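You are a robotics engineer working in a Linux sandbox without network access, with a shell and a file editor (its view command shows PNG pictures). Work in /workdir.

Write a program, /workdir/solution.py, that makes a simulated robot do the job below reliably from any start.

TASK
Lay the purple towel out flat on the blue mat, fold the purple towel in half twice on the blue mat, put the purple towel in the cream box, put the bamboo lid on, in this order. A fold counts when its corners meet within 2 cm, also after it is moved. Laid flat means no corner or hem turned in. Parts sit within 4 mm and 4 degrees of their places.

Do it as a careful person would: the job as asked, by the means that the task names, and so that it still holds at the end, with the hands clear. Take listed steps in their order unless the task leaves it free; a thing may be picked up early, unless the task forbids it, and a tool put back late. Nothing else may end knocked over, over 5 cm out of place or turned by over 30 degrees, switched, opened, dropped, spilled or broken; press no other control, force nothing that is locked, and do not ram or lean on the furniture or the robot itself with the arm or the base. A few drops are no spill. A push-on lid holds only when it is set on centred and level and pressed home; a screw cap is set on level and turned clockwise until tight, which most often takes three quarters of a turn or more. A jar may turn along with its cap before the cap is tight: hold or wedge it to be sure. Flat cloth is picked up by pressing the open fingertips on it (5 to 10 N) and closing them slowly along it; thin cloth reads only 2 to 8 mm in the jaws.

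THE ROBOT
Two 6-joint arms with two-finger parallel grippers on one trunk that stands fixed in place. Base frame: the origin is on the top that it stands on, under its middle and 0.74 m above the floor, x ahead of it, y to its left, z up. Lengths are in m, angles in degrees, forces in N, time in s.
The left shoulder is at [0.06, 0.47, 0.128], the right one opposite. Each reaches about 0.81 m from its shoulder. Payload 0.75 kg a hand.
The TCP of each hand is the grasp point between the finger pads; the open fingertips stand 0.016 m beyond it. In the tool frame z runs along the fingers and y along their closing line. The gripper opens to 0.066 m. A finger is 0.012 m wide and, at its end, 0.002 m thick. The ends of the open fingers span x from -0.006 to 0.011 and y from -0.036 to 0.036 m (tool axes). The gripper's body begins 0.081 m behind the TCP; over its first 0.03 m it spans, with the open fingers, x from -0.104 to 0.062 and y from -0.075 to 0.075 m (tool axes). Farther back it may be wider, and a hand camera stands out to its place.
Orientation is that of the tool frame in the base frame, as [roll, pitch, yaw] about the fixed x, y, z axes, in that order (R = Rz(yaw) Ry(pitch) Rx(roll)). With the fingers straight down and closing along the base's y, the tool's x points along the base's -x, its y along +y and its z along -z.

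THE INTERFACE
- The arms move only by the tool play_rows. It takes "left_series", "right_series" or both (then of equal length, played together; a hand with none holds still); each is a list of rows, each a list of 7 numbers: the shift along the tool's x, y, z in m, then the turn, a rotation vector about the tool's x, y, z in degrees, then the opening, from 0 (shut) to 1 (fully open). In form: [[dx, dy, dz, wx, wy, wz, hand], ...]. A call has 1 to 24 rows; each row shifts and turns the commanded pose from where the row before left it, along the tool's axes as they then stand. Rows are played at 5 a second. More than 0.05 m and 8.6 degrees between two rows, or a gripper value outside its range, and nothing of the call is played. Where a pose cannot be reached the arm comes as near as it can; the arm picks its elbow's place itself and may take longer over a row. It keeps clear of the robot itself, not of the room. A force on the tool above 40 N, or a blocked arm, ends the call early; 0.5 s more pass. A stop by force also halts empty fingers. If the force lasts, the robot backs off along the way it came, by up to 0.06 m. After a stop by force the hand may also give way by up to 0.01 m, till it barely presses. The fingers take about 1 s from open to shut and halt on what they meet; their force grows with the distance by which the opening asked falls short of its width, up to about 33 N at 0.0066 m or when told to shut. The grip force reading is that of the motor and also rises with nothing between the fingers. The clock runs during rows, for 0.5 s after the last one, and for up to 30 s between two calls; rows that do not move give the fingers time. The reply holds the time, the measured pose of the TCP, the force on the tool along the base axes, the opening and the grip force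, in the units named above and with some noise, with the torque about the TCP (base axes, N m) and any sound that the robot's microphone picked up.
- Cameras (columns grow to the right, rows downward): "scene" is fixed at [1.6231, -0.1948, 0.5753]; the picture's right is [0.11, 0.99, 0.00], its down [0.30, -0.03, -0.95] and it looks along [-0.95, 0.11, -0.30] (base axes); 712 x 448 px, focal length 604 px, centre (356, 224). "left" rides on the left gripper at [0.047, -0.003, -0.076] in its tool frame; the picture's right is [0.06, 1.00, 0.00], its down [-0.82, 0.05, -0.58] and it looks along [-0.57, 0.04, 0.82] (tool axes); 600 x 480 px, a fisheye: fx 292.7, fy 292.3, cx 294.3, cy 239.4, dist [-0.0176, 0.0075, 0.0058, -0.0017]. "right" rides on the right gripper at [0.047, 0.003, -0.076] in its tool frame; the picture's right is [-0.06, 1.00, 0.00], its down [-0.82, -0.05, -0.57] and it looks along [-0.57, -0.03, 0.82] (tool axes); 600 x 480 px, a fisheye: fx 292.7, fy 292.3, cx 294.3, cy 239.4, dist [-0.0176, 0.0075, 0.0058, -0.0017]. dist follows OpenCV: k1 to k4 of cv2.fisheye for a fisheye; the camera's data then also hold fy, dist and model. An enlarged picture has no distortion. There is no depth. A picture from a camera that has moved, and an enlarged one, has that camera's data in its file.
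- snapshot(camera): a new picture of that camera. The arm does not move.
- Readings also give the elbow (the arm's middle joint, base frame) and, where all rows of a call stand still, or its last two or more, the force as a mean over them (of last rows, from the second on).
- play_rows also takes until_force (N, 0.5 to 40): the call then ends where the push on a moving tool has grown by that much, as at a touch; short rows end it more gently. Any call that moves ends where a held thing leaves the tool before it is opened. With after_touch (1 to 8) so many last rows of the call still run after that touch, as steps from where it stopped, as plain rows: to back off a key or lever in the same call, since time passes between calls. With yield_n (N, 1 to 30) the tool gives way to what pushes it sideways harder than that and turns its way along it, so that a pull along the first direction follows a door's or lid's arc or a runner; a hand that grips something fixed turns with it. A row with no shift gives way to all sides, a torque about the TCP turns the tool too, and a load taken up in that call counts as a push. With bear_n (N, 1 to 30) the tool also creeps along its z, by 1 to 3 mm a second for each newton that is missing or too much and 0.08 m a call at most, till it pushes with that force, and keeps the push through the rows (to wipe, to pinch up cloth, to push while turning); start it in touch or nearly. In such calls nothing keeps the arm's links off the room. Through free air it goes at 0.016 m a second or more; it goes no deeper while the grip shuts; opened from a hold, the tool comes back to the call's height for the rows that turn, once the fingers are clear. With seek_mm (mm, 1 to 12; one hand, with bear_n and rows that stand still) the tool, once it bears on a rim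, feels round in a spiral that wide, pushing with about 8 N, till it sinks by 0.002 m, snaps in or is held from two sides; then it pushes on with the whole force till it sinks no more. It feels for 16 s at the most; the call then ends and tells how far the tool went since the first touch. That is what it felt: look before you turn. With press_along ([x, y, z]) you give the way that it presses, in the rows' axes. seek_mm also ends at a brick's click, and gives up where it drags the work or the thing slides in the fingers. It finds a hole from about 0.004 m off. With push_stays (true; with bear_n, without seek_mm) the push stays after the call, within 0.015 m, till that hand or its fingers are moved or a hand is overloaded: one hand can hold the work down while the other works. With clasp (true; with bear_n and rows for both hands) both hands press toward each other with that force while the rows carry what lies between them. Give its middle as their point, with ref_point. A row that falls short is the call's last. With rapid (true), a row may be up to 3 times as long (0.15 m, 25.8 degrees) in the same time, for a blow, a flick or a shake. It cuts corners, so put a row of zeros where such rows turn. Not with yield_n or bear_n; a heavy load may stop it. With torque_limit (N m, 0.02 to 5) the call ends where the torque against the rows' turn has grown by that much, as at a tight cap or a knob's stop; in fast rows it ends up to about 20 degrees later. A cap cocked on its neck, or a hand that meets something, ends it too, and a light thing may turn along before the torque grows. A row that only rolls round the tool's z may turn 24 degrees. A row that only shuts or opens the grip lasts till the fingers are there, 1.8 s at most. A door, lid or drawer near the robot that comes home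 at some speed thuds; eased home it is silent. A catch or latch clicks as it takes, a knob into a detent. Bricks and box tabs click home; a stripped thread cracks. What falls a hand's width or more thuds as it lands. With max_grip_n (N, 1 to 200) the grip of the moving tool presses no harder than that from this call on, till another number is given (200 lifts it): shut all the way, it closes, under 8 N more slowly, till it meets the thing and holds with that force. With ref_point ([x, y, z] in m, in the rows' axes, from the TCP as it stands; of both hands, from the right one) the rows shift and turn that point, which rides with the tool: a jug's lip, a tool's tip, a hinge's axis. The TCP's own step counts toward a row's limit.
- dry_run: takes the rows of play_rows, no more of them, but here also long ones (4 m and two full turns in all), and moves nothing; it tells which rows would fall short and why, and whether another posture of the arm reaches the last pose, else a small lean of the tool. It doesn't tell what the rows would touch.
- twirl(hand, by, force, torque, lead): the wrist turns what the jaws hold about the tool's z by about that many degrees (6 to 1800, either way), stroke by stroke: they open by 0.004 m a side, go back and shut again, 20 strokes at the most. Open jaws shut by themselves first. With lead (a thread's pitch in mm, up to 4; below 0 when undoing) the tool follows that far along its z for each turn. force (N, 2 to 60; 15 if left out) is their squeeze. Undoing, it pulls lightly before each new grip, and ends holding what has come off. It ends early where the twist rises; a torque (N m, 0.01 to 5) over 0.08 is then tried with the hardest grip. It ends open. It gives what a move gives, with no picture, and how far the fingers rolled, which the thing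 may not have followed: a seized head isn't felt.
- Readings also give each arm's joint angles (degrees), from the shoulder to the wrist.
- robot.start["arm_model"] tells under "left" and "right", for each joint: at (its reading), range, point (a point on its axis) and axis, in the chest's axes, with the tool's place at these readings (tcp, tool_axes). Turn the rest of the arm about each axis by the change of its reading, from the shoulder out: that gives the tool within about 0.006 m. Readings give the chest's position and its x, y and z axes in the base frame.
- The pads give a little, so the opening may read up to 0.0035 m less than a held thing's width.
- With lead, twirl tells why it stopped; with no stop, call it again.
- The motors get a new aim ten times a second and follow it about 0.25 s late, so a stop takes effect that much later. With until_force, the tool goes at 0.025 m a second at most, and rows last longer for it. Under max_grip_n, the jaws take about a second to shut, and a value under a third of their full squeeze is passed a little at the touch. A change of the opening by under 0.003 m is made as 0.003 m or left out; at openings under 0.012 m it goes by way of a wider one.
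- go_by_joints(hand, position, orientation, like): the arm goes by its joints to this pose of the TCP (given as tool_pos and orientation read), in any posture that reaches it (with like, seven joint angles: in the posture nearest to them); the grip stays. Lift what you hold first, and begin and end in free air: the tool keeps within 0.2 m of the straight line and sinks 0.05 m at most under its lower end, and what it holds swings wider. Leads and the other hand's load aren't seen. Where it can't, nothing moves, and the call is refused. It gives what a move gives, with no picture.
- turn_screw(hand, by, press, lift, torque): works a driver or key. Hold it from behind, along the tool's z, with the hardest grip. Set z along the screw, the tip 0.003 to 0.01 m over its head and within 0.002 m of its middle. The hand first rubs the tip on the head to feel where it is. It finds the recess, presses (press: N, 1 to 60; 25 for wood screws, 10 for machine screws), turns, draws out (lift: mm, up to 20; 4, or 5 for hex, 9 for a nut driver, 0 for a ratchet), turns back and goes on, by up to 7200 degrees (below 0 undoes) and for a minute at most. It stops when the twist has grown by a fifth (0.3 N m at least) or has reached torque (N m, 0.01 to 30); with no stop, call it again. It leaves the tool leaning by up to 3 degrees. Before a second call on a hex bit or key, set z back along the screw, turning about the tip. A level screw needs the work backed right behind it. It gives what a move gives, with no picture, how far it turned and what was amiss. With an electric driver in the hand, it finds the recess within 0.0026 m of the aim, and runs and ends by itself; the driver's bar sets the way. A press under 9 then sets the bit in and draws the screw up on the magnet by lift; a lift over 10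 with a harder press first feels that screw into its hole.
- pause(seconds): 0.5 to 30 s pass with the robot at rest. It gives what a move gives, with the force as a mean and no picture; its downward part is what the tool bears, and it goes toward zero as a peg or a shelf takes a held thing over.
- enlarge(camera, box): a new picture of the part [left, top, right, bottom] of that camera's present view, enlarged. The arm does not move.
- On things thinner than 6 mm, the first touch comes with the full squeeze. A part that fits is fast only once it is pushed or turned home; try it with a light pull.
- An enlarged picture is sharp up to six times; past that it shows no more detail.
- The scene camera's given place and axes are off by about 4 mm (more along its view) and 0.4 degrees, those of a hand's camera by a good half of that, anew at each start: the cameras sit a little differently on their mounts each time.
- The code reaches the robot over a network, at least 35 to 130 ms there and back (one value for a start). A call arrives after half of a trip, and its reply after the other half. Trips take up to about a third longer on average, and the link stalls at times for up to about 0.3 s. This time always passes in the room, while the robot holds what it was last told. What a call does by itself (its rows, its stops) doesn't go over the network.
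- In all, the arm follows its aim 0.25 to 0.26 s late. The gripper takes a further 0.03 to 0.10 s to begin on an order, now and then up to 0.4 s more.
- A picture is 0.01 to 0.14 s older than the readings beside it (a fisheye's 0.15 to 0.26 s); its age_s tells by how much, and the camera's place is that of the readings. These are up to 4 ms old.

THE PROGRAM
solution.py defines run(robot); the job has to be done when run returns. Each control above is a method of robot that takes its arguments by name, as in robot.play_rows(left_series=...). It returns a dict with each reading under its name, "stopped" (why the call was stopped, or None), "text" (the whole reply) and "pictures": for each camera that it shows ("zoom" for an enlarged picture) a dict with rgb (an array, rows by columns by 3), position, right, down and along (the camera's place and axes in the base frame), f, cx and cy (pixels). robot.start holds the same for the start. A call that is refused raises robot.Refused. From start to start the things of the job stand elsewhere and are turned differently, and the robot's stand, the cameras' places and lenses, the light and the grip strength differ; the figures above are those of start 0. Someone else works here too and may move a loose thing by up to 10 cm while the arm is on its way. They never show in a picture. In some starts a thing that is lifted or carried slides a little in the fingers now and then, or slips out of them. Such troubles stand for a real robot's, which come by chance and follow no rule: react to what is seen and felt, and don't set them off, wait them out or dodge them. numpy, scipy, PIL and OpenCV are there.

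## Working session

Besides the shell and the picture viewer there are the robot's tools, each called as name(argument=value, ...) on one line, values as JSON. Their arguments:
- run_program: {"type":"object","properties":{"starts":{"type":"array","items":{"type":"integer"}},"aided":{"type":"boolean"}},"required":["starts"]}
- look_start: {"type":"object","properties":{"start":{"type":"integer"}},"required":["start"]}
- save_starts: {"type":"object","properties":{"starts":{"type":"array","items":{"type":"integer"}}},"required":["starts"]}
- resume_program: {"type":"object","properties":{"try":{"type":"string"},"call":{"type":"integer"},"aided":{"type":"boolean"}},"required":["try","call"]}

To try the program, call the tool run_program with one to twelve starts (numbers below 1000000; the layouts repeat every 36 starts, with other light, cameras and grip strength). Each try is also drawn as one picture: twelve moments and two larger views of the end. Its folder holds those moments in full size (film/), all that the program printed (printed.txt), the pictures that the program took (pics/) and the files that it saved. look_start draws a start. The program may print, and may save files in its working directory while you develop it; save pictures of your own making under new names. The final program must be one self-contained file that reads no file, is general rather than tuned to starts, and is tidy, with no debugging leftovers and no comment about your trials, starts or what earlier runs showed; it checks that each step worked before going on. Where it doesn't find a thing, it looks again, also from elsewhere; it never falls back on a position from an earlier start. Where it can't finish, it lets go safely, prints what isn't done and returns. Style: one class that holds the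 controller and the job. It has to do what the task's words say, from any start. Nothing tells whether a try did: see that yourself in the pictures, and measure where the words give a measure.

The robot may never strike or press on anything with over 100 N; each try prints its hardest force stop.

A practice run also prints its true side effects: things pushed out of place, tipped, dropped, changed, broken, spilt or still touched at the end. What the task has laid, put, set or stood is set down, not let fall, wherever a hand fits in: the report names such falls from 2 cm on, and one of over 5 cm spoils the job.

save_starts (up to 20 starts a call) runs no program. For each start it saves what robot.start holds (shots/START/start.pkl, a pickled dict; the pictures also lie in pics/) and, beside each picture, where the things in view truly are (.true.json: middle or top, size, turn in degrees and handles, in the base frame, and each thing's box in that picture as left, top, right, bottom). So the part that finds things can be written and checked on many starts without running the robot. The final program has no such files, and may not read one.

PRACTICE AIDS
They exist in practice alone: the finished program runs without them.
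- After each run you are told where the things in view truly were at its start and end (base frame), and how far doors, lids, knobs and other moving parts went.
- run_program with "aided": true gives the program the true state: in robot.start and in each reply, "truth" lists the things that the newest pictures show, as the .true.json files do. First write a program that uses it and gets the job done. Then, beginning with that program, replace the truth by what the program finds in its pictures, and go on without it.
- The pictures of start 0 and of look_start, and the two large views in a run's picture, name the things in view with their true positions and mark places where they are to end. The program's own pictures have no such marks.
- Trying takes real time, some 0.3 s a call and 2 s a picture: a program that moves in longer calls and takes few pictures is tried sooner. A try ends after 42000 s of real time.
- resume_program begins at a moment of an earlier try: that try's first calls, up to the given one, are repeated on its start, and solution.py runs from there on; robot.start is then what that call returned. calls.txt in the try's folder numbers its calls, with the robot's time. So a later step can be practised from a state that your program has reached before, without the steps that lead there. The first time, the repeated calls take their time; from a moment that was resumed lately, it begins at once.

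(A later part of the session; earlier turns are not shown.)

```bash
cd /workdir; cat dev/job.py | head -620
```

```text
class TowelJob:
    """Spreads the towel, folds it twice, puts it in the box and closes the box."""

    def __init__(self, robot):
        self.robot = robot
        self.reading = robot.start
        self.offsets = {hand: np.zeros(9) for hand in HANDS}
        self.doubt = {hand: np.diag(OFFSET_SPREAD**2) for hand in HANDS}
        self.mat_doubt = np.diag([0.025, 0.025, 0, 0, 0, 0])**2
        self.mounts = {hand: [] for hand in HANDS}
        self.cast = {}
        self.grip = {hand: 1.0 for hand in HANDS}
        self.holding = set()
        self.mat = self.box = self.box_seen = self.lid = self.load_at = None
        self.knob_offset = 0.0
        self.just_moved = False
        self.tried_tips = []
        self.doubled = self.layered = False
        self.laid_ways = []
        self.overreach = [0.0, 0.0]
        self.undone = ["lay the towel flat", "fold it once", "fold it twice", "put it in the box", "put the lid on"]

    def run(self):
        steps = list(self.undone)
        try:
            self.find_mat()
            self.pack_towel(steps)
            self.close_box()
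            self.undone = []
        except (Setback, self.robot.Refused) as problem:
            print(f"Stopped: {problem}.")
        self.recover()
        print("Not done: " + ", ".join(self.undone) + "." if self.undone else "The job is done.")

    # ------------------------------------------------------------ moving

    def pose(self, hand):
        """The hand's pose: its reading, corrected by the joints' offsets."""
        tcp, axes = read_pose(self.reading, hand)
        error = error_model(hand, tcp, axes) @ self.offsets[hand]
        axes = rotation(error[3:]) @ axes
        return pose_of(hand, tcp + error[:3] + TCP_TO_TIP * axes[:, 2], axes)

    def aim(self, hand, pose):
        axes = axes_of(pose)
        tcp = pose[:3] - TCP_TO_TIP * axes[:, 2]
        error = np.zeros(6)
        for _ in range(2):
            error = error_model(hand, tcp - error[:3], rotation(-error[3:]) @ axes) @ self.offsets[hand]
        return with_sag(hand, *eased(hand, tcp - error[:3], rotation(-error[3:]) @ axes))

    def play(self, paths, **options):
        """One call through poses that have the grip as a seventh number."""
        series, longest = {}, LONGEST_ROW * (3 if options.get("rapid") else 1)
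        for hand, path in paths.items():
            tcp, axes = with_sag(hand, *read_pose(self.reading, hand))
            rows = series[hand + "_series"] = []
            for pose in path:
                next_tcp, next_axes = self.aim(hand, pose)
                row = np.array([(next_tcp - tcp) @ axes, Rotation.from_matrix(axes.T @ next_axes).as_rotvec(degrees=True)])
                row *= (longest / np.maximum(np.linalg.norm(row, axis=1), longest))[:, None]
                rows.append([*row.ravel().tolist(), float(np.clip(pose[6], 0, 1))])
                tcp, axes = tcp + axes @ row[0], axes @ rotation(np.radians(row[1]))
            self.grip[hand] = rows[-1][6]
        self.reading, self.just_moved = self.robot.play_rows(**series, **options), True
        if "right" in self.holding:
            self.load_at = self.pose("right")
        stopped = self.reading["stopped"]
        if stopped and "left the tool" not in stopped:
            raise Setback(stopped)
        lost = {hand for hand in self.holding if self.reading[hand + "_opening"] < 0.0012}
        if lost:
            self.holding -= lost
            raise Setback("the load slipped out of the fingers")

    def plan(self, ways, grip, step):
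        last = {hand: np.append(self.pose(hand), self.grip[hand] if grip is None else grip) for hand in ways}
        paths = {hand: [] for hand in ways}
        for goals in zip(*ways.values()):
            goals = {hand: np.append(goal[:6], last[hand][6]) for hand, goal in zip(ways, goals)}
            changes = [goals[hand] - last[hand] for hand in ways]
            count = 1 + int(max(max(np.linalg.norm(change[:3]) / step,
                                    (abs(change[3]) + np.linalg.norm(change[4:6])) / 8) for change in changes))
            for hand in ways:
                paths[hand] += list(np.linspace(last[hand], goals[hand], count + 1)[1:])
            last = goals
        return {hand: np.array(path) for hand, path in paths.items()}

    def move(self, ways, grip=None, step=0.04):
        """Lead each hand through its list of poses; the hands pass their waypoints together."""
        failures = 0
        while len(next(iter(ways.values()))):
            paths = self.plan(ways, grip, step)
            self.play({hand: path[:24] for hand, path in paths.items()})
            gaps = np.max([np.linalg.norm((path[:24, :6] - self.pose(hand)) * np.repeat([1, 0.002], 3), axis=1)
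                           for hand, path in paths.items()], axis=0)
            arrived = gaps[-1] < 0.03 and not self.reading["stopped"]
            failures += not arrived
            if failures > 3:
                raise Setback("a hand does not get to its place")
            done = len(gaps) if arrived else min(gaps.argmin() + 1, len(gaps) - 1)
            ways = {hand: path[done:] for hand, path in paths.items()}

    def settle(self, goals, within=0.0025):
        """Go to the poses, and again while the joints' friction leaves a hand short of its own."""
        for _ in range(3):
            self.move({hand: [goal] for hand, goal in goals.items()})
            if all(np.linalg.norm((self.pose(hand) - goal)[:3]) < within for hand, goal in goals.items()):
                break

    def travel(self, goals, grip=1.0):
        """Take empty hands to their poses, above all that stands on the table; an idle hand goes aside."""
        ways = {}
        for hand in HANDS:
            if hand in goals or hand not in self.holding:
                now, goal = self.pose(hand), goals[hand] if hand in goals else posture(hand, *PARKING[hand])
                ends = [pose if pose[2] > CLEAR_HEIGHT else posture(hand, pose[:2], CLEAR_HEIGHT, pose[3]) for pose in (now, goal)]
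                if hand in goals or np.linalg.norm((now - goal)[:3]) > 0.03:
                    ways[hand] = [*ends, goal]
        for hand, other in (HANDS, HANDS[::-1]):
            if len(ways) == 2 and np.linalg.norm((self.pose(hand) - ways[other][-1])[:2]) < 0.22:
                self.move({hand: ways.pop(hand)}, grip)
        if ways:
            self.move(ways, grip)

    def release(self, hands, grip, retreat=(0.0, 0.0, 0.05)):
        self.holding -= set(hands)
        self.play({hand: [[*self.pose(hand), grip]] for hand in hands})
        self.move({hand: [self.pose(hand) + [*retreat, 0, 0, 0]] for hand in hands})

    def recover(self):
        """Set down what the hands still hold, open them and take them out of the way."""
        for step in (self.bend_elbows, self.set_down, lambda: self.travel({})):
            try:
                step()
            except (Setback, self.robot.Refused) as problem:
                print(f"While clearing the hands: {problem}.")
                self.holding.clear()

    def bend_elbows(self):
        """An arm that is nearly straight stalls on its own friction in straight moves, but not by its joints."""
        for hand in HANDS:
            if self.reading[hand + "_joint angles"][3] < 20:
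                tcp = read_pose(self.reading, hand)[0]
                goal = tcp + 0.07 * unit(SHOULDER[hand] - tcp) + [0, 0, 0.05]
                self.reading = self.robot.go_by_joints(hand=hand, position=goal.tolist(), orientation=self.reading[hand + "_orientation"])

    def set_down(self):
        if self.holding and self.lid is not None:
            self.put_lid_back()
        elif self.holding:
            ways = {}
            for hand in self.holding:
                now = self.pose(hand)
                y = np.clip(now[1], *self.mat[1] + ([0.16, 0.25] if hand == "left" else [-0.11, -0.08]))
                x = self.mat[0] + (0.07 if now[0] < self.mat[0] else -0.1)
                ways[hand] = [posture(hand, (now[0], y), max(now[2], 0.08), now[3]), posture(hand, (x, y), 0.03, now[3])]
            self.move(ways)
            self.release(list(ways), 0.7)

    # ------------------------------------------------------------ looking

    def picture(self, camera):
        """Pictures lag behind the readings, so the arms come to rest first."""
        if self.just_moved:
            self.reading, self.just_moved = self.robot.pause(seconds=0.5), False
        picture = self.robot.snapshot(camera=camera)["pictures"][camera]
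        if camera not in self.cast:
            self.cast[camera] = colour_cast(make_view(picture))
        return make_view(picture, self.cast[camera])

    def look(self, hand, by_mat=True):
        """A picture of the hand's camera. The mat's lines in it tell the camera's place and the joints' offsets."""
        view = self.picture(hand)
        tcp, axes = read_pose(self.reading, hand)
        if self.reading[hand + "_opening"] > 0.0655 and tcp[2] > 0.2:
            shift = mount_shift(view, tcp, axes)
            if shift is not None:
                self.mounts[hand].append(shift)
        if self.mounts[hand]:
            view.at = view.at + axes @ np.median(self.mounts[hand], axis=0)
        model, doubt = error_model(hand, tcp, axes), self.doubt[hand]
        error, variance = model @ self.offsets[hand], model @ doubt @ model.T + np.diag(PLAY_SPREAD**2) + self.mat_doubt
        fit = fit_to_mat(view, tcp, error, variance, self.mat) if by_mat else None
        view.exact = fit is not None
        if view.exact:
            gain = doubt @ model.T @ np.linalg.inv(variance)
            self.offsets[hand] = self.offsets[hand] + gain @ (fit[0] - error)
            self.doubt[hand] = doubt - gain @ (variance - fit[1]) @ gain.T
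            mat_error = self.mat_doubt @ np.linalg.solve(variance, fit[0] - error)
            self.mat[:2] -= mat_error[:2]
            error, self.mat_doubt = fit[0] - mat_error, np.zeros((6, 6))
        return move_view(view, tcp, error)

    def find_mat(self):
        """Find the mat with the scene camera, and tie both hands' readings to it."""
        for _ in range(3):
            view = self.picture("scene")
            plan = from_above(view, mat_mask(view).astype(np.float32) - table_mask(view), 0.0, 2)
            self.mat, score = match_rectangle(plan, MAT_HALF, (0.2, 0.4, -0.4), WORKTOP, 0.0)
            if score > 0.35:
                break
            self.travel({})
        else:
            raise Setback("the mat is not in sight")
        loose = list(HANDS)
        for offset, height in (((-0.08, 0.0), 0.29), ((-0.02, 0.02), 0.24), ((-0.12, -0.02), 0.2)):
            sides = {"left": (0, 0.16), "right": (0, -0.19)}
            self.travel({hand: posture(hand, self.mat[:2] + offset + sides[hand], height, 0) for hand in HANDS})
            for hand in list(loose):
                if self.look(hand).exact:
                    loose.remove(hand)
            if not loose:
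                return
        raise Setback("a hand's camera does not make out the mat")

    def towel_spots(self):
        """Places to look for the towel: where the scene camera shows it, then all along the table."""
        view = self.picture("scene")
        mask = morph(from_above(view, towel_mask(view, 0.3), 0.01) > 0.5, cv2.MORPH_CLOSE, 9) & WORKTOP
        count, labels, stats, _ = cv2.connectedComponentsWithStats(mask.astype(np.uint8))
        spots = [self.mat[:2] + [0, side] for side in (0.0, 0.3, -0.3)]
        if count > 1 and stats[1:, 4].max() * CELL**2 > 0.004:
            spots.insert(0, PLAN[labels == 1 + stats[1:, 4].argmax()].mean(0))
        return spots

    def hand_for(self, spot):
        return "left" if spot[1] > self.mat[1] - MAT_HALF[1] + 0.05 else "right"

    def survey(self, height):
        """The towel's outline and creases, seen from as many places as it takes."""
        for spot in self.towel_spots():
            aims, views = {self.hand_for(spot): spot - [0.04, 0]}, []
            if abs(spot[1] - self.mat[1]) < 0.15:
                aims = {"left": spot + [-0.06, 0.13], "right": spot + [-0.06, -0.13]}
            while len(views) < 5:
                self.travel({hand: posture(hand, np.maximum(aim, [0.2, -1]), 0, 0, standoff=0.32) for hand, aim in aims.items()})
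                views += [self.look(hand) for hand in aims]
                towel = outline_of(views, height)
                if towel is None or towel.unseen.sum() < 8:
                    break
                unseen = towel.points[towel.unseen]
                missing = unseen[cKDTree([view.at[:2] for view in views]).query(unseen)[0].argmax()]
                aims = {self.hand_for(missing): missing}
            if towel is not None:
                towel.creases = max((creases_of(view, height) for view in views), key=len)
                return towel
        raise Setback("the towel is not in sight")

    def find_case(self, places, height, weights, refine, where, by_mat):
        """The pose of the box or the lid, seen from straight above it by the right hand."""
        for place in places:
            for _ in range(3):
                spot = place[:2] - 0.02 * heading(place[2])
                self.travel({"right": posture("right", spot, 0.255 + height, place[2])})
                view = self.look("right", by_mat)
                plan = from_above(view, np.where(in_sight(view), warmth(view) - 0.1, 0), height, 2)
                found, score = match_rectangle(np.where(where[::2, ::2], plan, -0.14), CASE_HALF, weights, where & WORKTOP, place[2])
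                if score < 0.05:
                    break
                if np.linalg.norm(found[:2] - place[:2]) > 0.035:
                    found[2] = place[2] + np.clip(found[2] - place[2], -25, 25)
                elif abs(found[2] - place[2]) < 12:
                    pose, hits = refine(view, np.array([*found[:2], height, found[2], 0, 0]))
                    if np.sort(hits)[1] > 0.5:
                        return pose, view
                place = found
        raise Setback("the box or the lid is not in sight")

    def places(self, known, sides):
        """Where to look for a thing (x, y, yaw): where it was last seen, then at these distances from the mat."""
        return ([] if known is None else [known[[0, 1, 3]]]) + [np.array([0.33, self.mat[1] + side, 0]) for side in sides]

    def find_box(self):
        self.box, view = self.find_case(self.places(self.box, (-0.36, -0.52, -0.2)), RIM_HEIGHT, (-0.6, 1.6, -1), fit_box,
                                        PLAN[..., 1] < self.mat[1] + MAT_HALF[1], True)
        self.box_seen = self.picture("scene")
        return view

    def find_lid(self):
        """The lid's pose: on the table or, once it has been carried, also on the box or leaning on its wall."""
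        depth = depth_in(self.box, PLAN)
        rests = [(self.places(self.lid, (-0.58, -0.42, -0.2)), PLUG + PLATE, 0, depth < 0)]
        if self.lid is not None:
            rests.insert(int(depth_in(self.box, self.load_at[:2]) < 0.02), (self.places(self.load_at, ()), RIM_HEIGHT + PLATE, 0, depth > -0.1))
< truncated lines 288-376 >
... row] for row in [grip] * 4 + [0]] for hand in hands}, bear_n=5)
        self.holding |= set(hands)
        self.move({hand: [pose(hand, 0.04 + LAYER)] for hand in hands}, grip=0)

    def pinch_edge(self, towel, left, right, way):
        """Take a long edge by its two ends; way is 1 for the far edge and -1 for the near one."""
        along = unit(right - left)
        inward = -way * across(along)
        self.pinch(towel, {"left": (left + EDGE_INSET * along + EDGE_BITE * inward, bearing(along)),
                           "right": (right - EDGE_INSET * along + EDGE_BITE * inward, bearing(-along))}, EDGE_GRIP)

    def pair(self, way, y, gap, yaws=(-90, 90)):
        """Poses for both hands, a gap apart, along a list of (x, height)."""
        return {hand: [posture(hand, (x, y + side * gap / 2), height, yaw, height < 0.015) for x, height in way]
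                for hand, side, yaw in zip(HANDS, (1, -1), yaws)}

    def towel_place(self):
        """Where the flat towel is to lie: the x of its near edge and the y of its middle."""
        right = max(-0.07, left_wall(self.box)[:, 1].max() + BOX_GAP, self.mat[1] - MAT_HALF[1] + 0.025)
        return np.clip(0.2, self.mat[0] - 0.168, self.mat[0] - 0.14), min(right + TOWEL_LENGTH / 2, self.mat[1] + LEEWAY)

    def make_room(self):
        """Nudge the box aside if it stands where the flat towel has to lie."""
        wall = left_wall(self.box)
        excess = np.clip(wall[:, 1] + BOX_GAP - (self.towel_place()[1] - TOWEL_LENGTH / 2), 0, 0.04)
        if excess.max() > 0.01:
            spot, out = np.average(wall, axis=0, weights=excess + 0.4 * excess.sum()), across(heading(self.box[3]))
            start, end = (posture("right", spot + away * out, 0.035, self.box[3])
                          for away in (0.02, -(excess.mean() + excess.max()) / 2))
            self.travel({"right": start}, 0)
            self.move({"right": [end, start]}, step=0.008)
            self.travel({}, 0)
            self.find_box()

    def spread(self, towel):
        """Lay the towel down by its diagonal, which opens a long edge; then lay it out by its long edges in turn."""
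        doubled, self.doubled = self.doubled, False
        edges = {-1: upper_edge(towel)} if doubled else {}
        if towel.area > OPEN_AREA and len(self.laid_ways) < 5:
            first = -self.laid_ways[-1] if self.laid_ways else 1
            edges = {way: outer_edge(towel, way) for way in (first, -first)}
        way = next((way for way, edge in edges.items() if edge), None)
        if self.hand_for(towel.points.mean(0)) == "right" or self.layered and towel.area < OPEN_AREA:
            self.shake_out(towel)
        elif way:
            self.laid_ways.append(way)
            self.lay_out(towel, *edges[way], way)
        else:
            self.laid_ways = []
            yaw = self.hang_by_tip(towel)
            self.take_tail()
            self.lay_by_diagonal(yaw)
            self.doubled = True

    def lay_out(self, towel, left, right, way):
        """Hang the towel by a long edge and draw it down on the mat, outward (way 1) or inward (-1)."""
        self.pinch_edge(towel, left, right, way)
        near, y = self.towel_place()
        gap = min(np.linalg.norm(right - left) + 0.007, TOWEL_LENGTH) - 2 * EDGE_INSET
        end = near + TOWEL_WIDTH / 2 + way * (TOWEL_WIDTH / 2 - HELD_HEM)
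        start = np.clip(end - way * 0.35, 0.13, 0.55)
        self.move(self.pair([((left[0] + right[0] + 2 * start) / 4, 0.23), (start, 0.32)], y, gap))
        curve = ((0.265, 0.24), (0.18, 0.19), (0.088, 0.115), (0.02, 0.04), (0.0, 0.012))
        self.move(self.pair([(end - way * rest, height) for rest, height in curve], y, gap))
        self.release(HANDS, 0.5, (0, 0, 0.08))

    def shake_out(self, towel):
        """Lift the towel by its top layer, so that any folds fall open, and trail it down on the mat."""
        middle, yaw = towel.points.mean(0), 0.0
        hand, boxed = "left" if middle[1] > 0.2 else "right", depth_in(self.box, middle) > -0.05
        spots = np.linspace(towel.points[(towel.points @ [1 if boxed else -1, -1]).argmax()], middle, 12)
        spot = spots[np.minimum(depths_in_towel(towel, spots), 0.045).argmax()]
        if boxed:
            yaw, room = self.box[3], CASE_HALF - [0.06, 0.06]
            spot = self.box[:2] + turn(yaw)[:2, :2] @ np.clip((spot - self.box[:2]) @ turn(yaw)[:2, :2], -room, room)
        self.layered = False
        for grip in (0.58, EDGE_GRIP, 1.0):
            self.travel({hand: posture(hand, spot, 0.075, yaw)}, grip)
            self.play({hand: [[*self.pose(hand), row] for row in [grip] * 23 + [0]]}, bear_n=5)
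            if self.reading[hand + "_opening"] > 0.002:
                break
        self.holding.add(hand)
        y = self.mat[1] + (0.05 if hand == "left" else -0.06)
        trail = ((0.3, 0.49), (0.44, 0.42), (0.42, 0.3), (0.32, 0.15), (0.23, 0.04))
        self.move({hand: [posture(hand, spot, 0.42, yaw), *(posture(hand, (x, y), height, yaw) for x, height in trail)]}, grip=0)
        self.release([hand], EDGE_GRIP)

    def hang_by_tip(self, towel):
        """Lift the towel by its sharpest tip, and trail its lowest corner out on the mat; gives the hand's yaw.

        That corner flares toward the side of the fingers where the cloth lay, so this side has to trail."""
        def merit(corner):
            tried = sum(np.linalg.norm(corner.at - tip) < 0.12 for tip in self.tried_tips[-2:])
            stretch = max(np.linalg.norm(corner.at - SHOULDER["left"][:2]) - 0.55, 0)
            return corner.sharpness - 0.3 * corner.inward[0] - tried - 5 * stretch

        tips = [corner for corner in corners_of(towel) if np.linalg.norm(corner.at - SHOULDER["left"][:2]) > 0.17]
        far = SimpleNamespace(at=towel.points[towel.points[:, 0].argmax()], inward=np.array([-1.0, 0.0]))
        tip = max(tips, key=merit, default=far)
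        self.tried_tips.append(tip.at)
        yaw = wrap(bearing(tip.inward), 180)
        self.pinch(towel, {"left": (tip.at + 0.022 * tip.inward, yaw)}, 1.0)
        hold = -90 if heading(yaw) @ tip.inward > 0 else 85
        lifted = (self.pose("left")[:2] + [0.3, 0.3]) / 2
        self.move({"left": [posture("left", lifted, 0.3, (yaw + hold) / 2),
                            *(posture("left", (0.27, y), 0.49, hold) for y in (0.22, 0.13, 0.04))]})
        length = hanging_length(self.picture("scene"), self.pose("left")[:3])
        if length < 0.36:
            self.move({"left": [posture("left", (0.29, y), height, hold) for y, height in ((0.1, 0.4), (0.16, 0.3), (0.42, 0.04))]})
            self.release(["left"], 0.7)
            self.layered = True
            raise Setback("the towel did not hang by a corner")
        trail = ((0.07, -0.02), (0.13, 0.005), (0.2, 0.04), (0.28, 0.11), (0.34, 0.18))
        self.move({"left": [posture("left", (0.27, y), length - drop, hold) for y, drop in trail]})
        return hold

    def take_tail(self):
        """With the right hand, take the corner that lies opposite the held one."""
        for attempt in range(3):
            self.travel({"right": posture("right", (0.25, -0.01), 0.17, 80)})
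            tail = outline_of([self.look("right")], LAYER)
            if tail is None or tail.points[:, 1].min() > 0.21:
                raise Setback("the towel's free corner has not trailed out")
            tip = tail.points[tail.points[:, 1].argmin()]
            inward = unit(self.pose("left")[:2] - tip)
            try:
                self.pinch(tail, {"right": (tip + (0.025 + 0.005 * attempt) * inward, bearing(inward))}, 1.0)
                return
            except Setback:
                if "left" not in self.holding or attempt == 2:
                    raise

    def lay_by_diagonal(self, yaw):
        """Lay the doubled towel down with a brisk start, so that both hanging corners trail."""
        y, yaws = self.towel_place()[1] + 0.035, (yaw, 90)
        self.move(self.pair([(0.28, 0.27)], y, 0.36, yaws))
        self.move(self.pair([(0.18, 0.3), (0.14, 0.275)], y, 0.405, yaws))
        sweep = ((0.22, 0.235), (0.28, 0.18), (0.32, 0.13), (0.35, 0.09), (0.375, 0.06), (0.4, 0.04), (0.42, 0.025), (0.435, 0.02))
        self.play({hand: [[*pose, 0] for pose in way] for hand, way in self.pair(sweep, y, 0.405, yaws).items()}, rapid=True)
        self.release(HANDS, 0.6, (0, 0, 0.07))

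    def fold_across(self, towel):
        """Fold the far edge onto the near one, with a hand at either corner.

        The upper layer is set a little to the right, since the next fold pushes its left end out."""
        def arc(stages):
            return {hand: [swung(hand, posture(hand, starts[hand] + share * (goals[hand] - starts[hand]), height, yaws[hand]), lean * outward)
                           for share, height, lean in stages] for hand in HANDS}

        near_right, near_left, far_left, far_right = quad_of(towel)[0]
        self.layered, self.laid_ways = True, []
        self.pinch_edge(towel, far_left, far_right, 1)
        starts = {hand: self.pose(hand)[:2] for hand in HANDS}
        along = unit(near_right - near_left)
        outward = across(along)
        yaws = {"left": bearing(along), "right": bearing(-along)}
        corners = {"left": near_left + 0.018 * outward, "right": near_right + 0.018 * outward}
        offsets = {hand: (HELD_HEM - beyond - self.overreach[0]) * outward + (FOLD_SHIFT + side * EDGE_INSET) * along
                   for hand, side, beyond in zip(HANDS, (1, -1), (0.0, 0.005))}
        goals = {hand: corners[hand] + offsets[hand] for hand in HANDS}
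        try:
            self.move(arc([(0.2, 0.06, 0), (0.6, 0.07, 5)]))
            for hand in HANDS:
                goals[hand] = corner_near(self.look(hand), corners[hand], LAYER) + offsets[hand]
            self.move(arc([(0.8, 0.052, 24)]))
            self.settle({hand: way[0] for hand, way in arc([(1, 0.02, 30)]).items()}, 0.006)
        except Setback:
            back = {hand: way for hand, way in arc([(0.5, 0.09, 0), (-0.08, 0.02, 0)]).items() if hand in self.holding}
            if back:
                self.move(back)
                self.release(list(back), 0.5)
            raise
        self.release(HANDS, 0.4, (*-0.02 * outward, 0.04))

    def fold_along(self, towel):
        """Fold the left end onto the right one. The fingers swing back on the way, which draws the layers straight."""
        def pose(spot, height, lean):
            return swung("left", posture("left", spot, height, yaw), -lean * along)

        near_right, near_left, far_left, far_right = quad_of(towel)[0]
        along = unit(near_right + far_right - near_left - far_left)
        outward, yaw = across(along), bearing(across(along))
        self.scoop("left", towel, near_left + FOLD_INSET * unit(far_left - near_left), along, 2)
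        start = self.pose("left")[:2]
        ends = towel.points[np.linalg.norm(towel.points - near_right, axis=1) < 0.025]
        goal = ((ends @ outward).min() + FOLD_INSET + 0.007) * outward + ((ends @ along).max() + self.overreach[1] - 0.051) * along
        rising = ((0.02, 0.035, 0), (0.1, 0.07, 15), (0.3, 0.12, 45), (0.62, 0.125, 35))
        self.move({"left": [pose(start + share * (goal - start), height, lean) for share, height, lean in rising]}, grip=0)
        self.look("left")
        sinking = ((0.04, 0.1, 15), (0.015, 0.075, 5), (0.004, 0.05, 0))
        self.move({"left": [pose(goal - back * along, height, lean) for back, height, lean in sinking]})
        self.settle({"left": pose(goal, 0.036, 0)})
        self.let_down("left", -along, 0.006)
        self.slide_clear(near_right + (FOLDED_TWICE[1] * outward - FOLDED_TWICE[0] * along) / 2, yaw)

    def slide_clear(self, middle, yaw):
        """Slide the folded towel under the open fingertips, so that the right hand has room beside the box."""
        right = max(left_wall(self.box)[:, 1].max() + STACK_ROOM, self.mat[1] - MAT_HALF[1] + 0.03)
        shift = np.maximum([self.mat[0] - 0.09, right + FOLDED_TWICE[0] / 2] - middle, 0)
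        if np.linalg.norm(shift) > 0.008:
            self.move({"left": [posture("left", middle, height, yaw) for height in (0.06, 3 * LAYER)]}, grip=1.0)
            here = self.pose("left")
            self.play({"left": [[*here + [*share * shift, 0, 0, 0, 0], 1] for share in [0] * 3 + [*np.linspace(0, 1, 9)]]}, bear_n=3)
            self.move({"left": [self.pose("left") + [0, 0, 0.05, 0, 0, 0]]})

    def inner_tip(self, hand, inward, opening):
        here = self.pose(hand)
        closing = axes_of(here)[:, 1]
        return here[:3] + opening / 2 * closing * np.sign(closing[:2] @ inward)

    def let_down(self, hand, inward, held):
        """Open about the inner fingertip, so that the outer one lets the held edge down, and lift off outward."""
        pin, opening = self.inner_tip(hand, inward, held), held + 0.033
        stages = np.linspace((held, self.pose(hand)[4:] @ inward), (opening, 0), 11)[1:]
        self.holding.clear()
        self.play({hand: [pinning(pin, inward, *stage) for stage in stages]})
        pin = self.inner_tip(hand, inward, opening)
        self.play({hand: [pinning(pin + [*-out * inward, rise], inward, opening + 0.6 * out, 0)
                          for out, rise in ((0.002, 0.004), (0.006, 0.012), (0.012, 0.03), (0.012, 0.06))]})

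    def scoop(self, hand, towel, edge, inward, layers):
        """Pin the layers with the inner finger, and slide the outer one under their edge."""
        opening, depth, rise = SCOOPS[layers]
        edge = towel.points[np.linalg.norm(towel.points - edge, axis=1).argmin()]
        stages = [(gap, min(np.degrees(np.arcsin(min(rise / gap, 1))), MOST_TILT))
                  for gap in np.linspace(opening, STACK_HELD * layers / 4, 13)]

        def pose(height):
            return pinning(np.array([*edge + depth * inward, height]), inward, *stages[0])[:6]

        self.travel({hand: pose(rise + 0.058)}, opening / FULL_OPENING)
        edge = edge + (self.found_again(hand, towel, edge, 0.8 * layers * LAYER) - edge) @ inward * inward
        self.settle({hand: pose(layers * LAYER + 0.014)}, 0.003)
        self.move({hand: [pose(rise)]})
        self.play({hand: [[*self.pose(hand), self.grip[hand]]] * 4}, bear_n=6)
        pin = self.inner_tip(hand, inward, opening)
        rows = [pinning(pin, inward, *stage) for stage in stages[1:]]
        self.play({hand: [*rows, [*rows[-1][:6], 0]]}, bear_n=6)
        self.holding.add(hand)

    def carry_stack(self, origin, inward, stages):
        """Lead the stack's held end through stages: how far inward of the origin, and how high."""
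        poses = [posture("right", origin + ahead * inward, height, yaw_across(inward)) for ahead, height in stages]
        self.move({"right": [swung("right", pose, (CARRY_TILT - pose[4:] @ inward) * inward) for pose in poses]}, grip=0)
```

```bash
cd /workdir; sed -n 286,378p dev/job.py
```

```text
        if self.lid is not None:
            rests.insert(int(depth_in(self.box, self.load_at[:2]) < 0.02), (self.places(self.load_at, ()), RIM_HEIGHT + PLATE, 0, depth > -0.1))
            rests.append((self.places(self.load_at, ()), 0.04, 18, depth < 0))
        for places, height, tilt, where in rests:
            lean = [0, 0, 0, 0, *tilt * unit(self.box[:2] - (self.box if self.lid is None else self.lid)[:2])]
            with suppress(Setback):
                return self.find_case(places, height, (0.6, 0.4, -1), lambda view, guess: fit_lid(view, guess + lean), where, False)[0]
        raise Setback("the lid is not in sight")

    def box_moved(self):
        """Whether the box's foot, as the scene camera sees it, has changed since the box was found."""
        before, now = self.box_seen, self.picture("scene")
        toward = (PLAN - self.box[:2]) @ unit(now.at[:2] - self.box[:2])
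        band = (np.abs(depth_in(self.box, PLAN)) < 0.035) & (toward > 0.02)
        if self.lid is not None:
            band &= depth_in(self.lid, PLAN) < -0.04
        for view in (before, now):
            band &= from_above(view, in_sight(view) & ~morph(towel_mask(view, 0.2), cv2.MORPH_DILATE, 7)) > 0.99
        was, stands = (from_above(view, np.clip(warmth(view), 0, 0.15))[band] for view in (before, now))
        return band.any() and np.mean(np.abs(stands - was) > 0.08) > 0.08

    # ------------------------------------------------------------ the towel

    def pack_towel(self, steps):
        """Look at the towel, take the step that its state calls for, and so on until it lies in the box."""
        folds = -1
        for _ in range(120):
            try:
                if self.box is None or self.box_moved():
                    self.find_box()
                    self.make_room()
                towel = self.survey(LAYER * 2**min(folds + 1, 2))
                folds = self.progress(towel, folds)
                self.undone = steps[folds + 1:]
                (self.spread, self.fold_across, self.fold_along, self.put_in_box)[folds + 1](towel)
                if folds == 2:
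                    self.undone = steps[-1:]
                    return
            except Setback as problem:
                print(f"Trying again: {problem}.")
                self.recover()
        raise Setback("the towel does not come to lie as it should")

    def progress(self, towel, folds):
        """The number of good folds that the towel now has, at most one more than before; -1 unless it is flat."""
        quad, _ = quad_of(towel)
        overhang = (np.abs(quad - self.mat[:2]) - MAT_HALF).max()
        if folds >= 1 and has_size(towel, FOLDED_TWICE, 0.016):
            return 2 if is_smooth(towel) and self.corners_meet(towel, {"right": 0}, 2) else -1
        if folds >= 0 and has_size(towel, FOLDED_ONCE, 0.012) and overhang < 0.06:
            return 1 if self.corners_meet(towel, {"left": 1, "right": 0}, 1) else -1
        square = abs(bearing(quad[1] - quad[0]) - 90) < 8
        return 0 if lies_flat(towel) and overhang < 0.004 and square and quad[:, 0].min() > 0.17 else -1

    def corners_meet(self, towel, indices, folds):
        """Look at the layers from just outside the quad's loose corners (an index for each hand).

        A top layer that falls short shows its edge; one that reaches too far makes the folded towel longer."""
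        quad, top = quad_of(towel)[0], LAYER * 2**folds
        sides = {hand: np.array(sorted(quad[[index - 1, index - 3]] - quad[index], key=np.linalg.norm))
                 for hand, index in indices.items()}
        self.travel({hand: posture(hand, quad[index] + [0.032, -0.015] @ unit(sides[hand]), 0.095 + top, bearing(sides[hand][0]))
                     for hand, index in indices.items()})
        for hand, index in indices.items():
            gap = corner_gap(self.look(hand), quad[index], unit(sides[hand]), top)
            hidden = 2 * np.linalg.norm(sides[hand][folds - 1]) - gap[folds - 1] - BOTH_HALVES[folds - 1]
            if max(np.linalg.norm(gap), hidden) > MOST_GAP:
                self.overreach[folds - 1] += np.clip(gap[folds - 1] - hidden, -0.0025, 0.0025)
                return False
        return True

    def found_again(self, hand, towel, spot, height):
        """A spot by the towel's outline, as the hand's camera now shows it from close by."""
        near = outline_of([self.look(hand)], height)
        shift = near and shift_between(towel, near, spot)
        if shift is None:
            raise Setback("the towel is not where it was")
        return spot + shift

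    def pinch(self, towel, spots, grip):
        """Press the open fingertips on the cloth and close them. Spots: a hand's place and yaw."""
        def pose(hand, height):
            spot, yaw = spots[hand]
            return posture(hand, spot, height, level_yaw(hand, spot, yaw), True)

        hands = list(spots)
        self.travel({hand: pose(hand, 0.05 + LAYER) for hand in hands}, grip)
        spots = {hand: (self.found_again(hand, towel, spot, LAYER), yaw) for hand, (spot, yaw) in spots.items()}
        self.settle({hand: pose(hand, 0.012 + LAYER) for hand in hands}, 0.003)
        self.move({hand: [pose(hand, LAYER)] for hand in hands})
        self.play({hand: [[*self.pose(hand), row] for row in [grip] * 4 + [0]] for hand in hands}, bear_n=5)
        self.holding |= set(hands)
        self.move({hand: [pose(hand, 0.04 + LAYER)] for hand in hands}, grip=0)
```

```bash
cd /workdir; sed -n 620,760p dev/job.py
```

```text
    def release_stack(self, inward):
        """Open about the inner fingertip, so that the outer one lets the hems down, and lift off."""
        pin = self.inner_tip("right", inward, STACK_HELD)
        stages = np.linspace((0, STACK_HELD, CARRY_TILT), (0.003, 0.05, 3), 11)[1:]
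        self.holding.clear()
        self.play({"right": [pinning(pin - [*out * inward, 0], inward, opening, tilt) for out, opening, tilt in stages]})
        self.move({"right": [self.pose("right") + [0, 0, 0.06, 0, 0, 0]]})

    def put_in_box(self, towel):
        """Lift the folded towel by its loose corners, which hang it a little askew, and lay it in the box.

        Laying rolls the crease, so that the top half comes short; a last short drag rolls it back."""
        near_right, near_left, far_left, far_right = quad_of(towel)[0]
        inward = unit(near_left + far_left - near_right - far_right)
        edge = near_right + STACK_INSET * unit(far_right - near_right)
        home = edge + 0.097 * inward
        self.find_box()
        way, way_back = -heading(self.box[3] - STACK_SKEW), heading(bearing(inward) - STACK_SKEW)
        middle = self.box[:2] - 0.017 * across(heading(self.box[3]))
        self.scoop("right", towel, edge, inward, 4)
        self.carry_stack(home, inward, [(-0.045, 0.055)])
        if self.reading["right_opening"] < STACK_LEAST:
            self.carry_stack(home, inward, LAYING[-1:])
            self.release_stack(inward)
            raise Setback("the fingers did not catch all layers")
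        self.carry_stack(home, inward, [(-0.027, 0.08), (0.023, 0.16), (0.023, 0.25)])
        for stages in (LAYING[:2], LAYING[2:5]):
            self.carry_stack(middle, way, stages)
            moved = self.box_moved()
            if moved or self.reading["right_opening"] < STACK_LEAST:
                self.carry_stack(middle, way, LAYING[:1])
                self.carry_stack(home, way_back, LAYING)
                self.release_stack(way_back)
                raise Setback("the box was moved" if moved else "a layer slipped out of the fingers")
        self.carry_stack(middle, way, LAYING[5:])
        self.release_stack(way)
        towel = outline_of([self.find_box()], 0.004 + 4 * LAYER)
        if towel is None or depth_in(self.box, towel.points).min() < -0.002:
            raise Setback("the towel does not lie inside the box")
        if not (has_size(towel, FOLDED_TWICE[::-1], 0.02) and self.corners_meet(towel, {"right": 3}, 2)):
            raise Setback("the folds came apart in the box")

    # ------------------------------------------------------------ the lid

    def close_box(self):
        for attempt in range(6):
            try:
                lid = None if self.lid is None else self.find_lid()
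                if lid is not None and lid[2] > 0.025:
                    self.grip_knob(lid)
                    self.put_lid_back()
                self.put_lid_on(watch_box=attempt < 3)
                return
            except Setback as problem:
                print(f"Trying again: {problem}.")
                self.recover()
        raise Setback("the lid does not go on")

    def put_lid_on(self, watch_box):
        """Measure the box from close above it, fetch the lid, seat it, and check it from the same place."""
        self.find_box()
        over_box = posture("right", self.box[:2], LID_CARRY, self.box[3])
        self.travel({"right": over_box})
        self.box, hits = fit_box(self.look("right"), self.box, 2.0)
        if np.sort(hits)[1] < 0.3:
            raise Setback("the box is not where it was")
        self.lid = self.grip_knob(self.find_lid())
        self.move({"right": [self.lid + [0, 0, LID_CARRY - self.lid[2], 0, 0, 0], over_box]})
        seated = self.box + [0, 0, PLATE, 0, 0, 0]
        seat = self.held_lid()(seated)
        if watch_box and self.box_moved():
            raise Setback("the box was moved")
        self.settle({"right": seat + [0, 0, PLUG + 0.007, 0, 0, 0]}, 0.002)
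        downhill = np.zeros(2)
        for _ in range(4):
            self.work_in(0.006 * downhill, seat[2])
            self.move({"right": [over_box]}, grip=1.0)
            lid, hits = fit_lid(self.look("right", False), seated)
            off = lid - seated
            if np.sort(hits)[1] < 0.3:
                break
            if off[2] < 0.0025 and np.linalg.norm(off[4:]) < 1.0:
                return
            downhill = -unit(off[4:])
            self.grip_knob(lid)
            seat[2] = seated[2] + KNOB_GRIP
        raise Setback("the lid did not sink into its seat")

    def grip_knob(self, lid):
        """Take the lid by its knob; gives the lid's pose as seen from close by."""
        self.travel({"right": raised(lid, 0.055)})
        lid, hits = fit_lid(self.look("right", False), lid)
        if np.sort(hits)[1] < 0.3:
            raise Setback("the lid is not where it was")
        self.settle({"right": raised(lid, KNOB_GRIP)})
        self.knob_offset = (lid - self.pose("right"))[:2] @ heading(lid[3])
        self.play({"right": [[*self.pose("right"), 0]]})
        if not 0.015 < self.reading["right_opening"] < 0.034:
            self.release(["right"], 1.0)
            raise Setback("the fingers missed the knob")
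        self.holding.add("right")
        return lid

    def held_lid(self):
        """A function that gives the hand's pose for a pose of the lid, as the lid now sits in the fingers."""
        view, hand = self.look("right", False), self.pose("right")
        guess = hand + [*self.knob_offset * heading(hand[3]), -KNOB_GRIP, 0, 0, 0]
        lid, hits = fit_rectangle(view, view.red - view.blue, CASE_HALF, guess,
                                  np.array([0.001, 0.001, 0.005, 3, 4, 4]), (0.025, 0.01, 0.004), 0.02)
        if np.sort(hits)[1] < 0.1:
            raise Setback("the lid cannot be made out in the hand")
        offset, twist = (hand - lid)[:3] @ axes_of(lid), axes_of(lid).T @ axes_of(hand)
        return lambda goal: pose_of("right", goal[:3] + axes_of(goal) @ offset, axes_of(goal) @ twist)

    def work_in(self, shift, height):
        """Circle the lid under a light push until its plug sinks into the box, and let go of it."""
        for radius in (0.008, 0.013):
            circle = [shift + radius * heading(self.box[3] + angle) for angle in range(0, 421, 30)]
            here = self.pose("right")
            self.play({"right": [[*(here + [*spot, 0, 0, 0, 0]), 0] for spot in [(0, 0)] * 5 + circle + [shift] * 3]}, bear_n=3)
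            if -0.01 < self.pose("right")[2] - height < 0.005:
                self.release(["right"], 0.6, (0, 0, 0.035))
                return
        raise Setback("the lid does not find its seat")

    def put_lid_back(self):
        now = self.pose("right")
        above = np.array([*now[:2], LID_CARRY, now[3], 0, 0]), self.lid + [0, 0, LID_CARRY - self.lid[2], 0, 0, 0]
        self.move({"right": [*above, self.lid + [0, 0, 0.03, 0, 0, 0]]})
        self.settle({"right": self.lid + [0, 0, KNOB_GRIP + 0.002, 0, 0, 0]}, 0.004)
        self.release(["right"], 0.6)


def run(robot):
    TowelJob(robot).run()
```

```bash
cd /workdir; cat dev/sight.py
```

```text
# ---------------------------------------------------------------- the table from above

def from_above(view, image, height=0.0, stride=1):
    """The image laid on a level plane, in the cells of PLAN."""
    cells = PLAN[::stride, ::stride]
    return sample(image, project(view, np.dstack([cells, np.full(cells.shape[:2], height)])))


def in_sight(view):
    """The pixels that show neither the robot nor the lens's dark rim."""
    dark = ~lit(view, 0.48) & (np.hypot(view.red, view.blue) < 0.16) | ~lit(view, 0.2)
    return ~morph(morph(dark, cv2.MORPH_OPEN, 7), cv2.MORPH_DILATE, 9)


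def warmth(view):
    return np.clip(view.red - view.blue, -0.04, 0.4)


def match_rectangle(plan, half, weights, where, near):
    """The best place of a rectangle in a coarse plan, as (x, y, yaw) and a score; the yaw lies near the given one.

    The weights count the plan's mean in the rectangle's middle, just inside it and just outside it."""
    span = np.arange(-np.hypot(*half) - 0.02, np.hypot(*half) + 0.02, 2 * CELL)
    span = np.concatenate([-span[span > CELL][::-1], [0], span[span > CELL]])
    offsets = np.stack(np.meshgrid(span, span, indexing="ij"), -1)
    best = (-np.inf, None)
    for yaw in near + np.arange(-48, 49, 3.0):
        depth = (half - np.abs(offsets @ turn(yaw)[:2, :2])).min(-1)
        zones = depth > 0.04, (depth > 0) & (depth < 0.014), (depth < 0) & (depth > -0.014)
        kernel = sum(weight * zone / zone.sum() for weight, zone in zip(weights, zones))
        score = np.where(where[::2, ::2], cv2.filter2D(plan, -1, kernel, borderType=cv2.BORDER_CONSTANT), -np.inf)
        cell = np.unravel_index(score.argmax(), score.shape)
        if score[cell] > best[0]:
            best = (score[cell], np.array([*PLAN[::2, ::2][cell], yaw]))
    return best[1], best[0]


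def fit_rectangle(view, image, half, pose, spread, searches, least):
    """Fit a rectangle's pose to where the image falls off outward; also gives each side's share of hits."""
    along = np.linspace(-0.88, 0.88, 32)
    ones = np.ones_like(along)
    points = np.concatenate([np.stack(pair, -1) for pair in ((ones, along), (-ones, along), (along, ones), (along, -ones))]) * half
    normals = np.repeat([[1, 0], [-1, 0], [0, 1], [0, -1]], len(along), axis=0)
    visible, guess = in_sight(view), np.array(pose, float)
    for search in searches:
        offsets = np.linspace(-search, search, 41)
        axes = axes_of(pose)
        pixels = project(view, pose[:3] + (points[:, None] + normals[:, None] * offsets[:, None]) @ axes[:, :2].T)
        way = unit(pixels[:, -1:] - pixels[:, :1])
        fall = (sample(image, pixels - way) - sample(image, pixels + way)) * (sample(visible, pixels) > 0.99)
        peak = fall.argmax(1)[:, None]
        near = np.linalg.norm(pixels - np.take_along_axis(pixels, peak[..., None], 1), axis=-1) < 3
        weight = np.maximum(fall - 0.6 * fall.max(1, keepdims=True), 0) * near
        found = (fall.max(1) > least) & (peak[:, 0] % 40 > 0)
        if found.sum() < 15:
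            return pose, np.zeros(4)
        ray = rays(view, (pixels * weight[..., None]).sum(1)[found] / weight.sum(1)[found, None])

        def misses(trial):
            axes = axes_of(trial)
            sheet = unit(np.cross(trial[:3] + points[found] @ axes[:, :2].T - view.at, normals[found, ::-1] @ axes[:, :2].T))
            return (sheet * ray).sum(1) * view.focal[0]

        def cost(trial, width):
            miss = misses(trial) / width
            return np.concatenate([np.sign(miss) * np.sqrt(np.log1p(miss**2)), (trial - guess) / spread])

        for width in (4.0, 1.0):
            pose = least_squares(cost, pose, args=(width,), x_scale=spread, max_nfev=20, ftol=1e-4).x
    found[found] = np.abs(misses(pose)) < 1.5
    return pose, found.reshape(4, -1).mean(1)


def outline_of(views, height):
    """The towel's outline as evenly spaced points, with a flag on those that border on unseen ground."""
    towel, clear = np.zeros((2, *PLAN.shape[:2]), bool)
    for view in views:
        steep = np.linalg.norm(PLAN - view.at[:2], axis=-1) < 1.5 * (view.at[2] - height)
        mask = towel_mask(view)
        towel |= steep & (from_above(view, mask, height) > 0.5)
        clear |= steep & (from_above(view, in_sight(view) & ~mask, height) > 0.5)
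    towel = morph(morph(towel & ~clear, cv2.MORPH_CLOSE, 3), cv2.MORPH_OPEN, 2)
    contours = cv2.findContours(towel.astype(np.uint8), cv2.RETR_EXTERNAL, cv2.CHAIN_APPROX_NONE)[0]
    contour = max(contours, key=cv2.contourArea, default=np.zeros((1, 1, 2), int))
    if cv2.contourArea(contour) * CELL**2 < 0.0008:
        return None
    columns, rows = contour[:, 0].T
    unseen = morph(morph(~towel & ~clear, cv2.MORPH_OPEN, 5), cv2.MORPH_DILATE, 7)[rows, columns]
    points = gaussian_filter1d(PLAN[rows, columns], 1.0, axis=0, mode="wrap")
    way = np.cumsum(np.linalg.norm(points - np.roll(points, 1, axis=0), axis=1))
    even = np.stack([np.interp(np.arange(way[0], way[-1], CELL), way, values) for values in (*points.T, unseen)], -1)
    return SimpleNamespace(points=even[:, :2], unseen=even[:, 2] > 0, area=cv2.contourArea(contour) * CELL**2)


def corners_of(outline):
    """The outline's corners, each with its two sides and a flaw that is under 1 for a flat, square one."""
    points, count = outline.points, len(outline.points)
    back, ahead = unit(np.roll(points, 13, axis=0) - points), unit(np.roll(points, -13, axis=0) - points)
    turning = back[:, 1] * ahead[:, 0] - back[:, 0] * ahead[:, 1]
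    sharpness = np.where(turning * turning.sum() > 0, (back * ahead).sum(1), -1)
    corners = []
    for index in np.nonzero((sharpness > -0.65) & (sharpness == maximum_filter1d(sharpness, 21, mode="wrap")))[0]:
        arms = [(index + way * np.arange(4, 26)) % count for way in (-1, 1)]
        middles = np.array([points[arm].mean(0) for arm in arms])
        sides = np.array([np.linalg.svd(points[arm] - middle)[2][0] for arm, middle in zip(arms, middles)])
        sides *= np.sign(((middles - points[index]) * sides).sum(1))[:, None]
        normals = sides[:, ::-1] * [-1, 1]
        meet = np.linalg.lstsq(normals, (normals * middles).sum(1), rcond=None)[0]
        bend = max(np.abs((points[arm] - middle) @ normal).max() for arm, middle, normal in zip(arms, middles, normals))
        blunt = np.linalg.norm(points - meet, axis=1).min()
        flaw = max(abs(sides[0] @ sides[1]) / 0.3, bend / 0.0035, blunt / 0.007)
        if not outline.unseen[(index + np.arange(-8, 9)) % count].any():
            corners.append(SimpleNamespace(at=meet if flaw < 1.2 else points[index], sides=sides, flaw=flaw,
                                           inward=unit(back[index] + ahead[index]), sharpness=sharpness[index]))
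    return corners


def creases_of(view, height):
    """Places and directions on the towel where its shading changes sharply, as at an edge that lies on it."""
    light = cv2.GaussianBlur(view.light, (0, 0), 1.0)
    marks = edges(light, morph(towel_mask(view), cv2.MORPH_ERODE, 9), 0.018)
    spots, ahead = (on_level(view, marks[:, :2] + step * marks[:, [3, 2]] * [-1, 1], height) for step in (0, 1))
    return np.hstack([spots, unit(ahead - spots)])


def depths_in_towel(towel, spots):
    return np.array([cv2.pointPolygonTest(towel.points.astype(np.float32), spot.tolist(), True) for spot in spots])


def quad_of(outline):
    """The outline's extreme points (near right, near left, far left, far right) and the sides between them."""
    angle = wrap(cv2.minAreaRect(outline.points.astype(np.float32))[2], 90)
    quad = np.array([outline.points[(outline.points @ heading(angle + way)).argmax()] for way in (225, 135, 45, -45)])
    return quad, np.linalg.norm(np.roll(quad, -1, axis=0) - quad, axis=1)


def lies_flat(towel):
    quad, sides = quad_of(towel)
    corners = [corner.at for corner in corners_of(towel) if corner.flaw < 1.2]
    return (len(corners) == 4 and cKDTree(corners).query(quad)[0].max() < 0.01 and len(towel.creases) < 60
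            and (np.abs(sides - FLAT * 2) < 0.011).all() and towel.area > 0.985 * FLAT[0] * FLAT[1])


def is_smooth(towel):
    """Whether no turned-in hem or wrinkle shows, apart from the layers' edges along the outline."""
    return np.sum(depths_in_towel(towel, towel.creases[:, :2]) > 0.03) < 60


def has_size(towel, size, slack):
    return (np.abs(quad_of(towel)[1] - size * 2) < slack).all() and towel.area > 0.9 * size[0] * size[1]


def top_edge(view, corner, inward, aside, height):
    """How far inward of a corner the top layer's edge lies, at some distance aside from it.

    That edge is the innermost sharp step from dark to bright, or else the outline."""
    depth, spread = np.arange(-0.02, 0.06, 0.0005), np.linspace(-0.012, 0.012, 25)[:, None]
    steps = []
    for slant in np.linspace(-0.3, 0.3, 9):
        spots = corner + aside + spread[..., None] * unit(aside) + (depth + slant * spread)[..., None] * inward
        pixels = project(view, np.dstack([spots, np.full(spots.shape[:2], height)]))
        light = sample(view.light, pixels).mean(0)
        steps.append(gaussian_filter1d(light, 2, order=1) - gaussian_filter1d(median_filter(np.gradient(light), 25), 2))
    step = np.max(steps, axis=0)
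    outline = depth[np.argmax(sample(towel_mask(view), pixels).mean(0) > 0.5)]
    found = (step == maximum_filter1d(step, 9)) & (step > EDGE_STEP) & (depth < outline + 0.045)
    return np.max(depth[found], initial=outline)


def corner_gap(view, corner, ways, height):
    """The way from the top layer's corner to the farthest corner that shows under it, along the short and long side."""
    outline = outline_of([view], height)
    if outline is None or np.linalg.norm(outline.points - corner, axis=1).min() > 0.02:
        raise Setback("the towel is not where it was")
    top = [top_edge(view, corner, ways[0], 0.035 * ways[1], height), top_edge(view, corner, ways[1], 0.022 * ways[0], height)]
    points = (outline.points - corner) @ ways.T - CELL
    points = points[np.linalg.norm(points, axis=1) < 0.035]
    return max((top - points[(points @ slope).argmin()] for slope in ((1, 0.4), (0.4, 1))), key=np.linalg.norm)


def shift_between(old, new, spot):
    """How far the outline around a spot lies from where it was seen before; None if it is not the same."""
    seen = new.points[~new.unseen & (np.linalg.norm(new.points - spot, axis=1) < 0.06)]
    if len(seen) < 12:
        return None
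    tree, shift = cKDTree(old.points), np.zeros(2)
    for _ in range(30):
        gaps, nearest = tree.query(seen - shift)
        shift += np.average(seen - shift - old.points[nearest], axis=0, weights=1 / (gaps + 0.003))
    return shift if np.linalg.norm(shift) < 0.025 and np.median(gaps) < 0.006 else None


def corner_near(view, expected, height):
    """The towel's corner that the view shows by the expected place; that place if it shows none."""
    outline = outline_of([view], height)
    found = [corner.at for corner in (corners_of(outline) if outline else []) if np.linalg.norm(corner.at - expected) < 0.035]
    return min(found, key=lambda at: np.linalg.norm(at - expected), default=expected)


def runs_on(towel, corner, way):
    """Whether a corner's side goes on as a crease where it meets other cloth, and so lies on top of it."""
    side, steps = corner.sides[(corner.sides @ way).argmax()], np.arange(0, 0.2, 0.004)
    entry = steps[np.argmax(depths_in_towel(towel, corner.at + steps[:, None] * side) > 0.009)]
    ahead, aside = ((towel.creases[:, :2] - corner.at) @ axis for axis in (side, across(side)))
    return np.sum((np.abs(ahead - entry - 0.005) < 0.015) & (np.abs(aside) < 0.012) & (np.abs(towel.creases[:, 2:] @ side) > 0.96)) > 5


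def upper_edge(towel):
    """The left and right end of the long edge that lies on top of a towel doubled along its diagonal, or None.

    It runs from a square corner on the near side to one of the tips, more often the right one."""
    found = []
    for right, left in combinations(sorted(corners_of(towel), key=lambda corner: corner.at[1]), 2):
        along, length = unit(right.at - left.at), np.linalg.norm(right.at - left.at)
        ends = (left, along), (right, -along)
        if 0.25 < abs(along[0]) < 0.76 and 0.28 < length < 0.425 and (towel.points.mean(0) - left.at) @ across(along) > 0:
            flaws = [min(end.flaw, 2) if (end.sides @ way).max() > 0.93 else 2 for end, way in ends]
            mirrored = int(along[0] < 0)
            on_top = flaws[mirrored] < 1.2 and runs_on(towel, *ends[mirrored])
            if on_top or not mirrored:
                found.append((sum(flaws) + 10 * abs(length - FLAT[0]) + mirrored - 3 * on_top, (left.at, right.at)))
    return min(found, key=lambda edge: edge[0], default=(0, None))[1]


def outer_edge(towel, way):
    """The left and right end of an open towel's far (way 1) or near (-1) edge; None unless it is a long one."""
    quad = quad_of(towel)[0]
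    squares = [corner.at for corner in corners_of(towel) if corner.flaw < 1.2]
    left, right = (next((at for at in squares if np.linalg.norm(at - end) < 0.01), end) for end in quad[[2, 3] if way > 0 else [1, 0]])
    return (left, right) if 0.325 < np.linalg.norm(right - left) < 0.425 else None


def hanging_length(view, top):
    """How far the towel hangs below a point, as the scene camera sees it."""
    side, z = np.meshgrid(np.arange(-0.2, 0.2, CELL), np.arange(0, top[2], CELL))
    plane = np.dstack([top[:2] + side[..., None] * across(unit(top[:2] - view.at[:2])), z])
    mask = morph(sample(towel_mask(view, 0.28), project(view, plane)) > 0.5, cv2.MORPH_CLOSE, 5)
    count, labels, stats, _ = cv2.connectedComponentsWithStats(mask.astype(np.uint8))
    if count < 2:
        raise Setback("the towel does not hang from the hand")
    return np.clip(top[2] - z[labels == 1 + stats[1:, 4].argmax()].min() + 0.018, 0.24, 0.44)


def depth_in(pose, points):
    """How far points lie inside the outline of the box or the lid; negative outside it."""
    return (CASE_HALF - np.abs((points - pose[:2]) @ turn(pose[3])[:2, :2])).min(-1)


def left_wall(box):
    return box[:2] + CASE_HALF * [[1, 1], [-1, 1]] @ turn(box[3])[:2, :2].T


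def fit_box(view, guess, slant=0.5):
    """The rim's pose: first by the walls' colour, then by the bright rim around the opening."""
    spread = np.array([0.01, 0.01, 0.005, 3, slant, slant])
    pose, _ = fit_rectangle(view, warmth(view), CASE_HALF - 0.002, guess, spread, (0.015, 0.006), 0.02)
    return fit_rectangle(view, -view.light, OPENING_HALF, pose, spread / 2, (0.005, 0.003), 0.03)


def fit_lid(view, guess):
    spread = np.array([0.01, 0.01, 0.01, 3, 3, 3])
    return fit_rectangle(view, view.red - view.blue, CASE_HALF, guess, spread, (0.02, 0.008, 0.004), 0.02)
```

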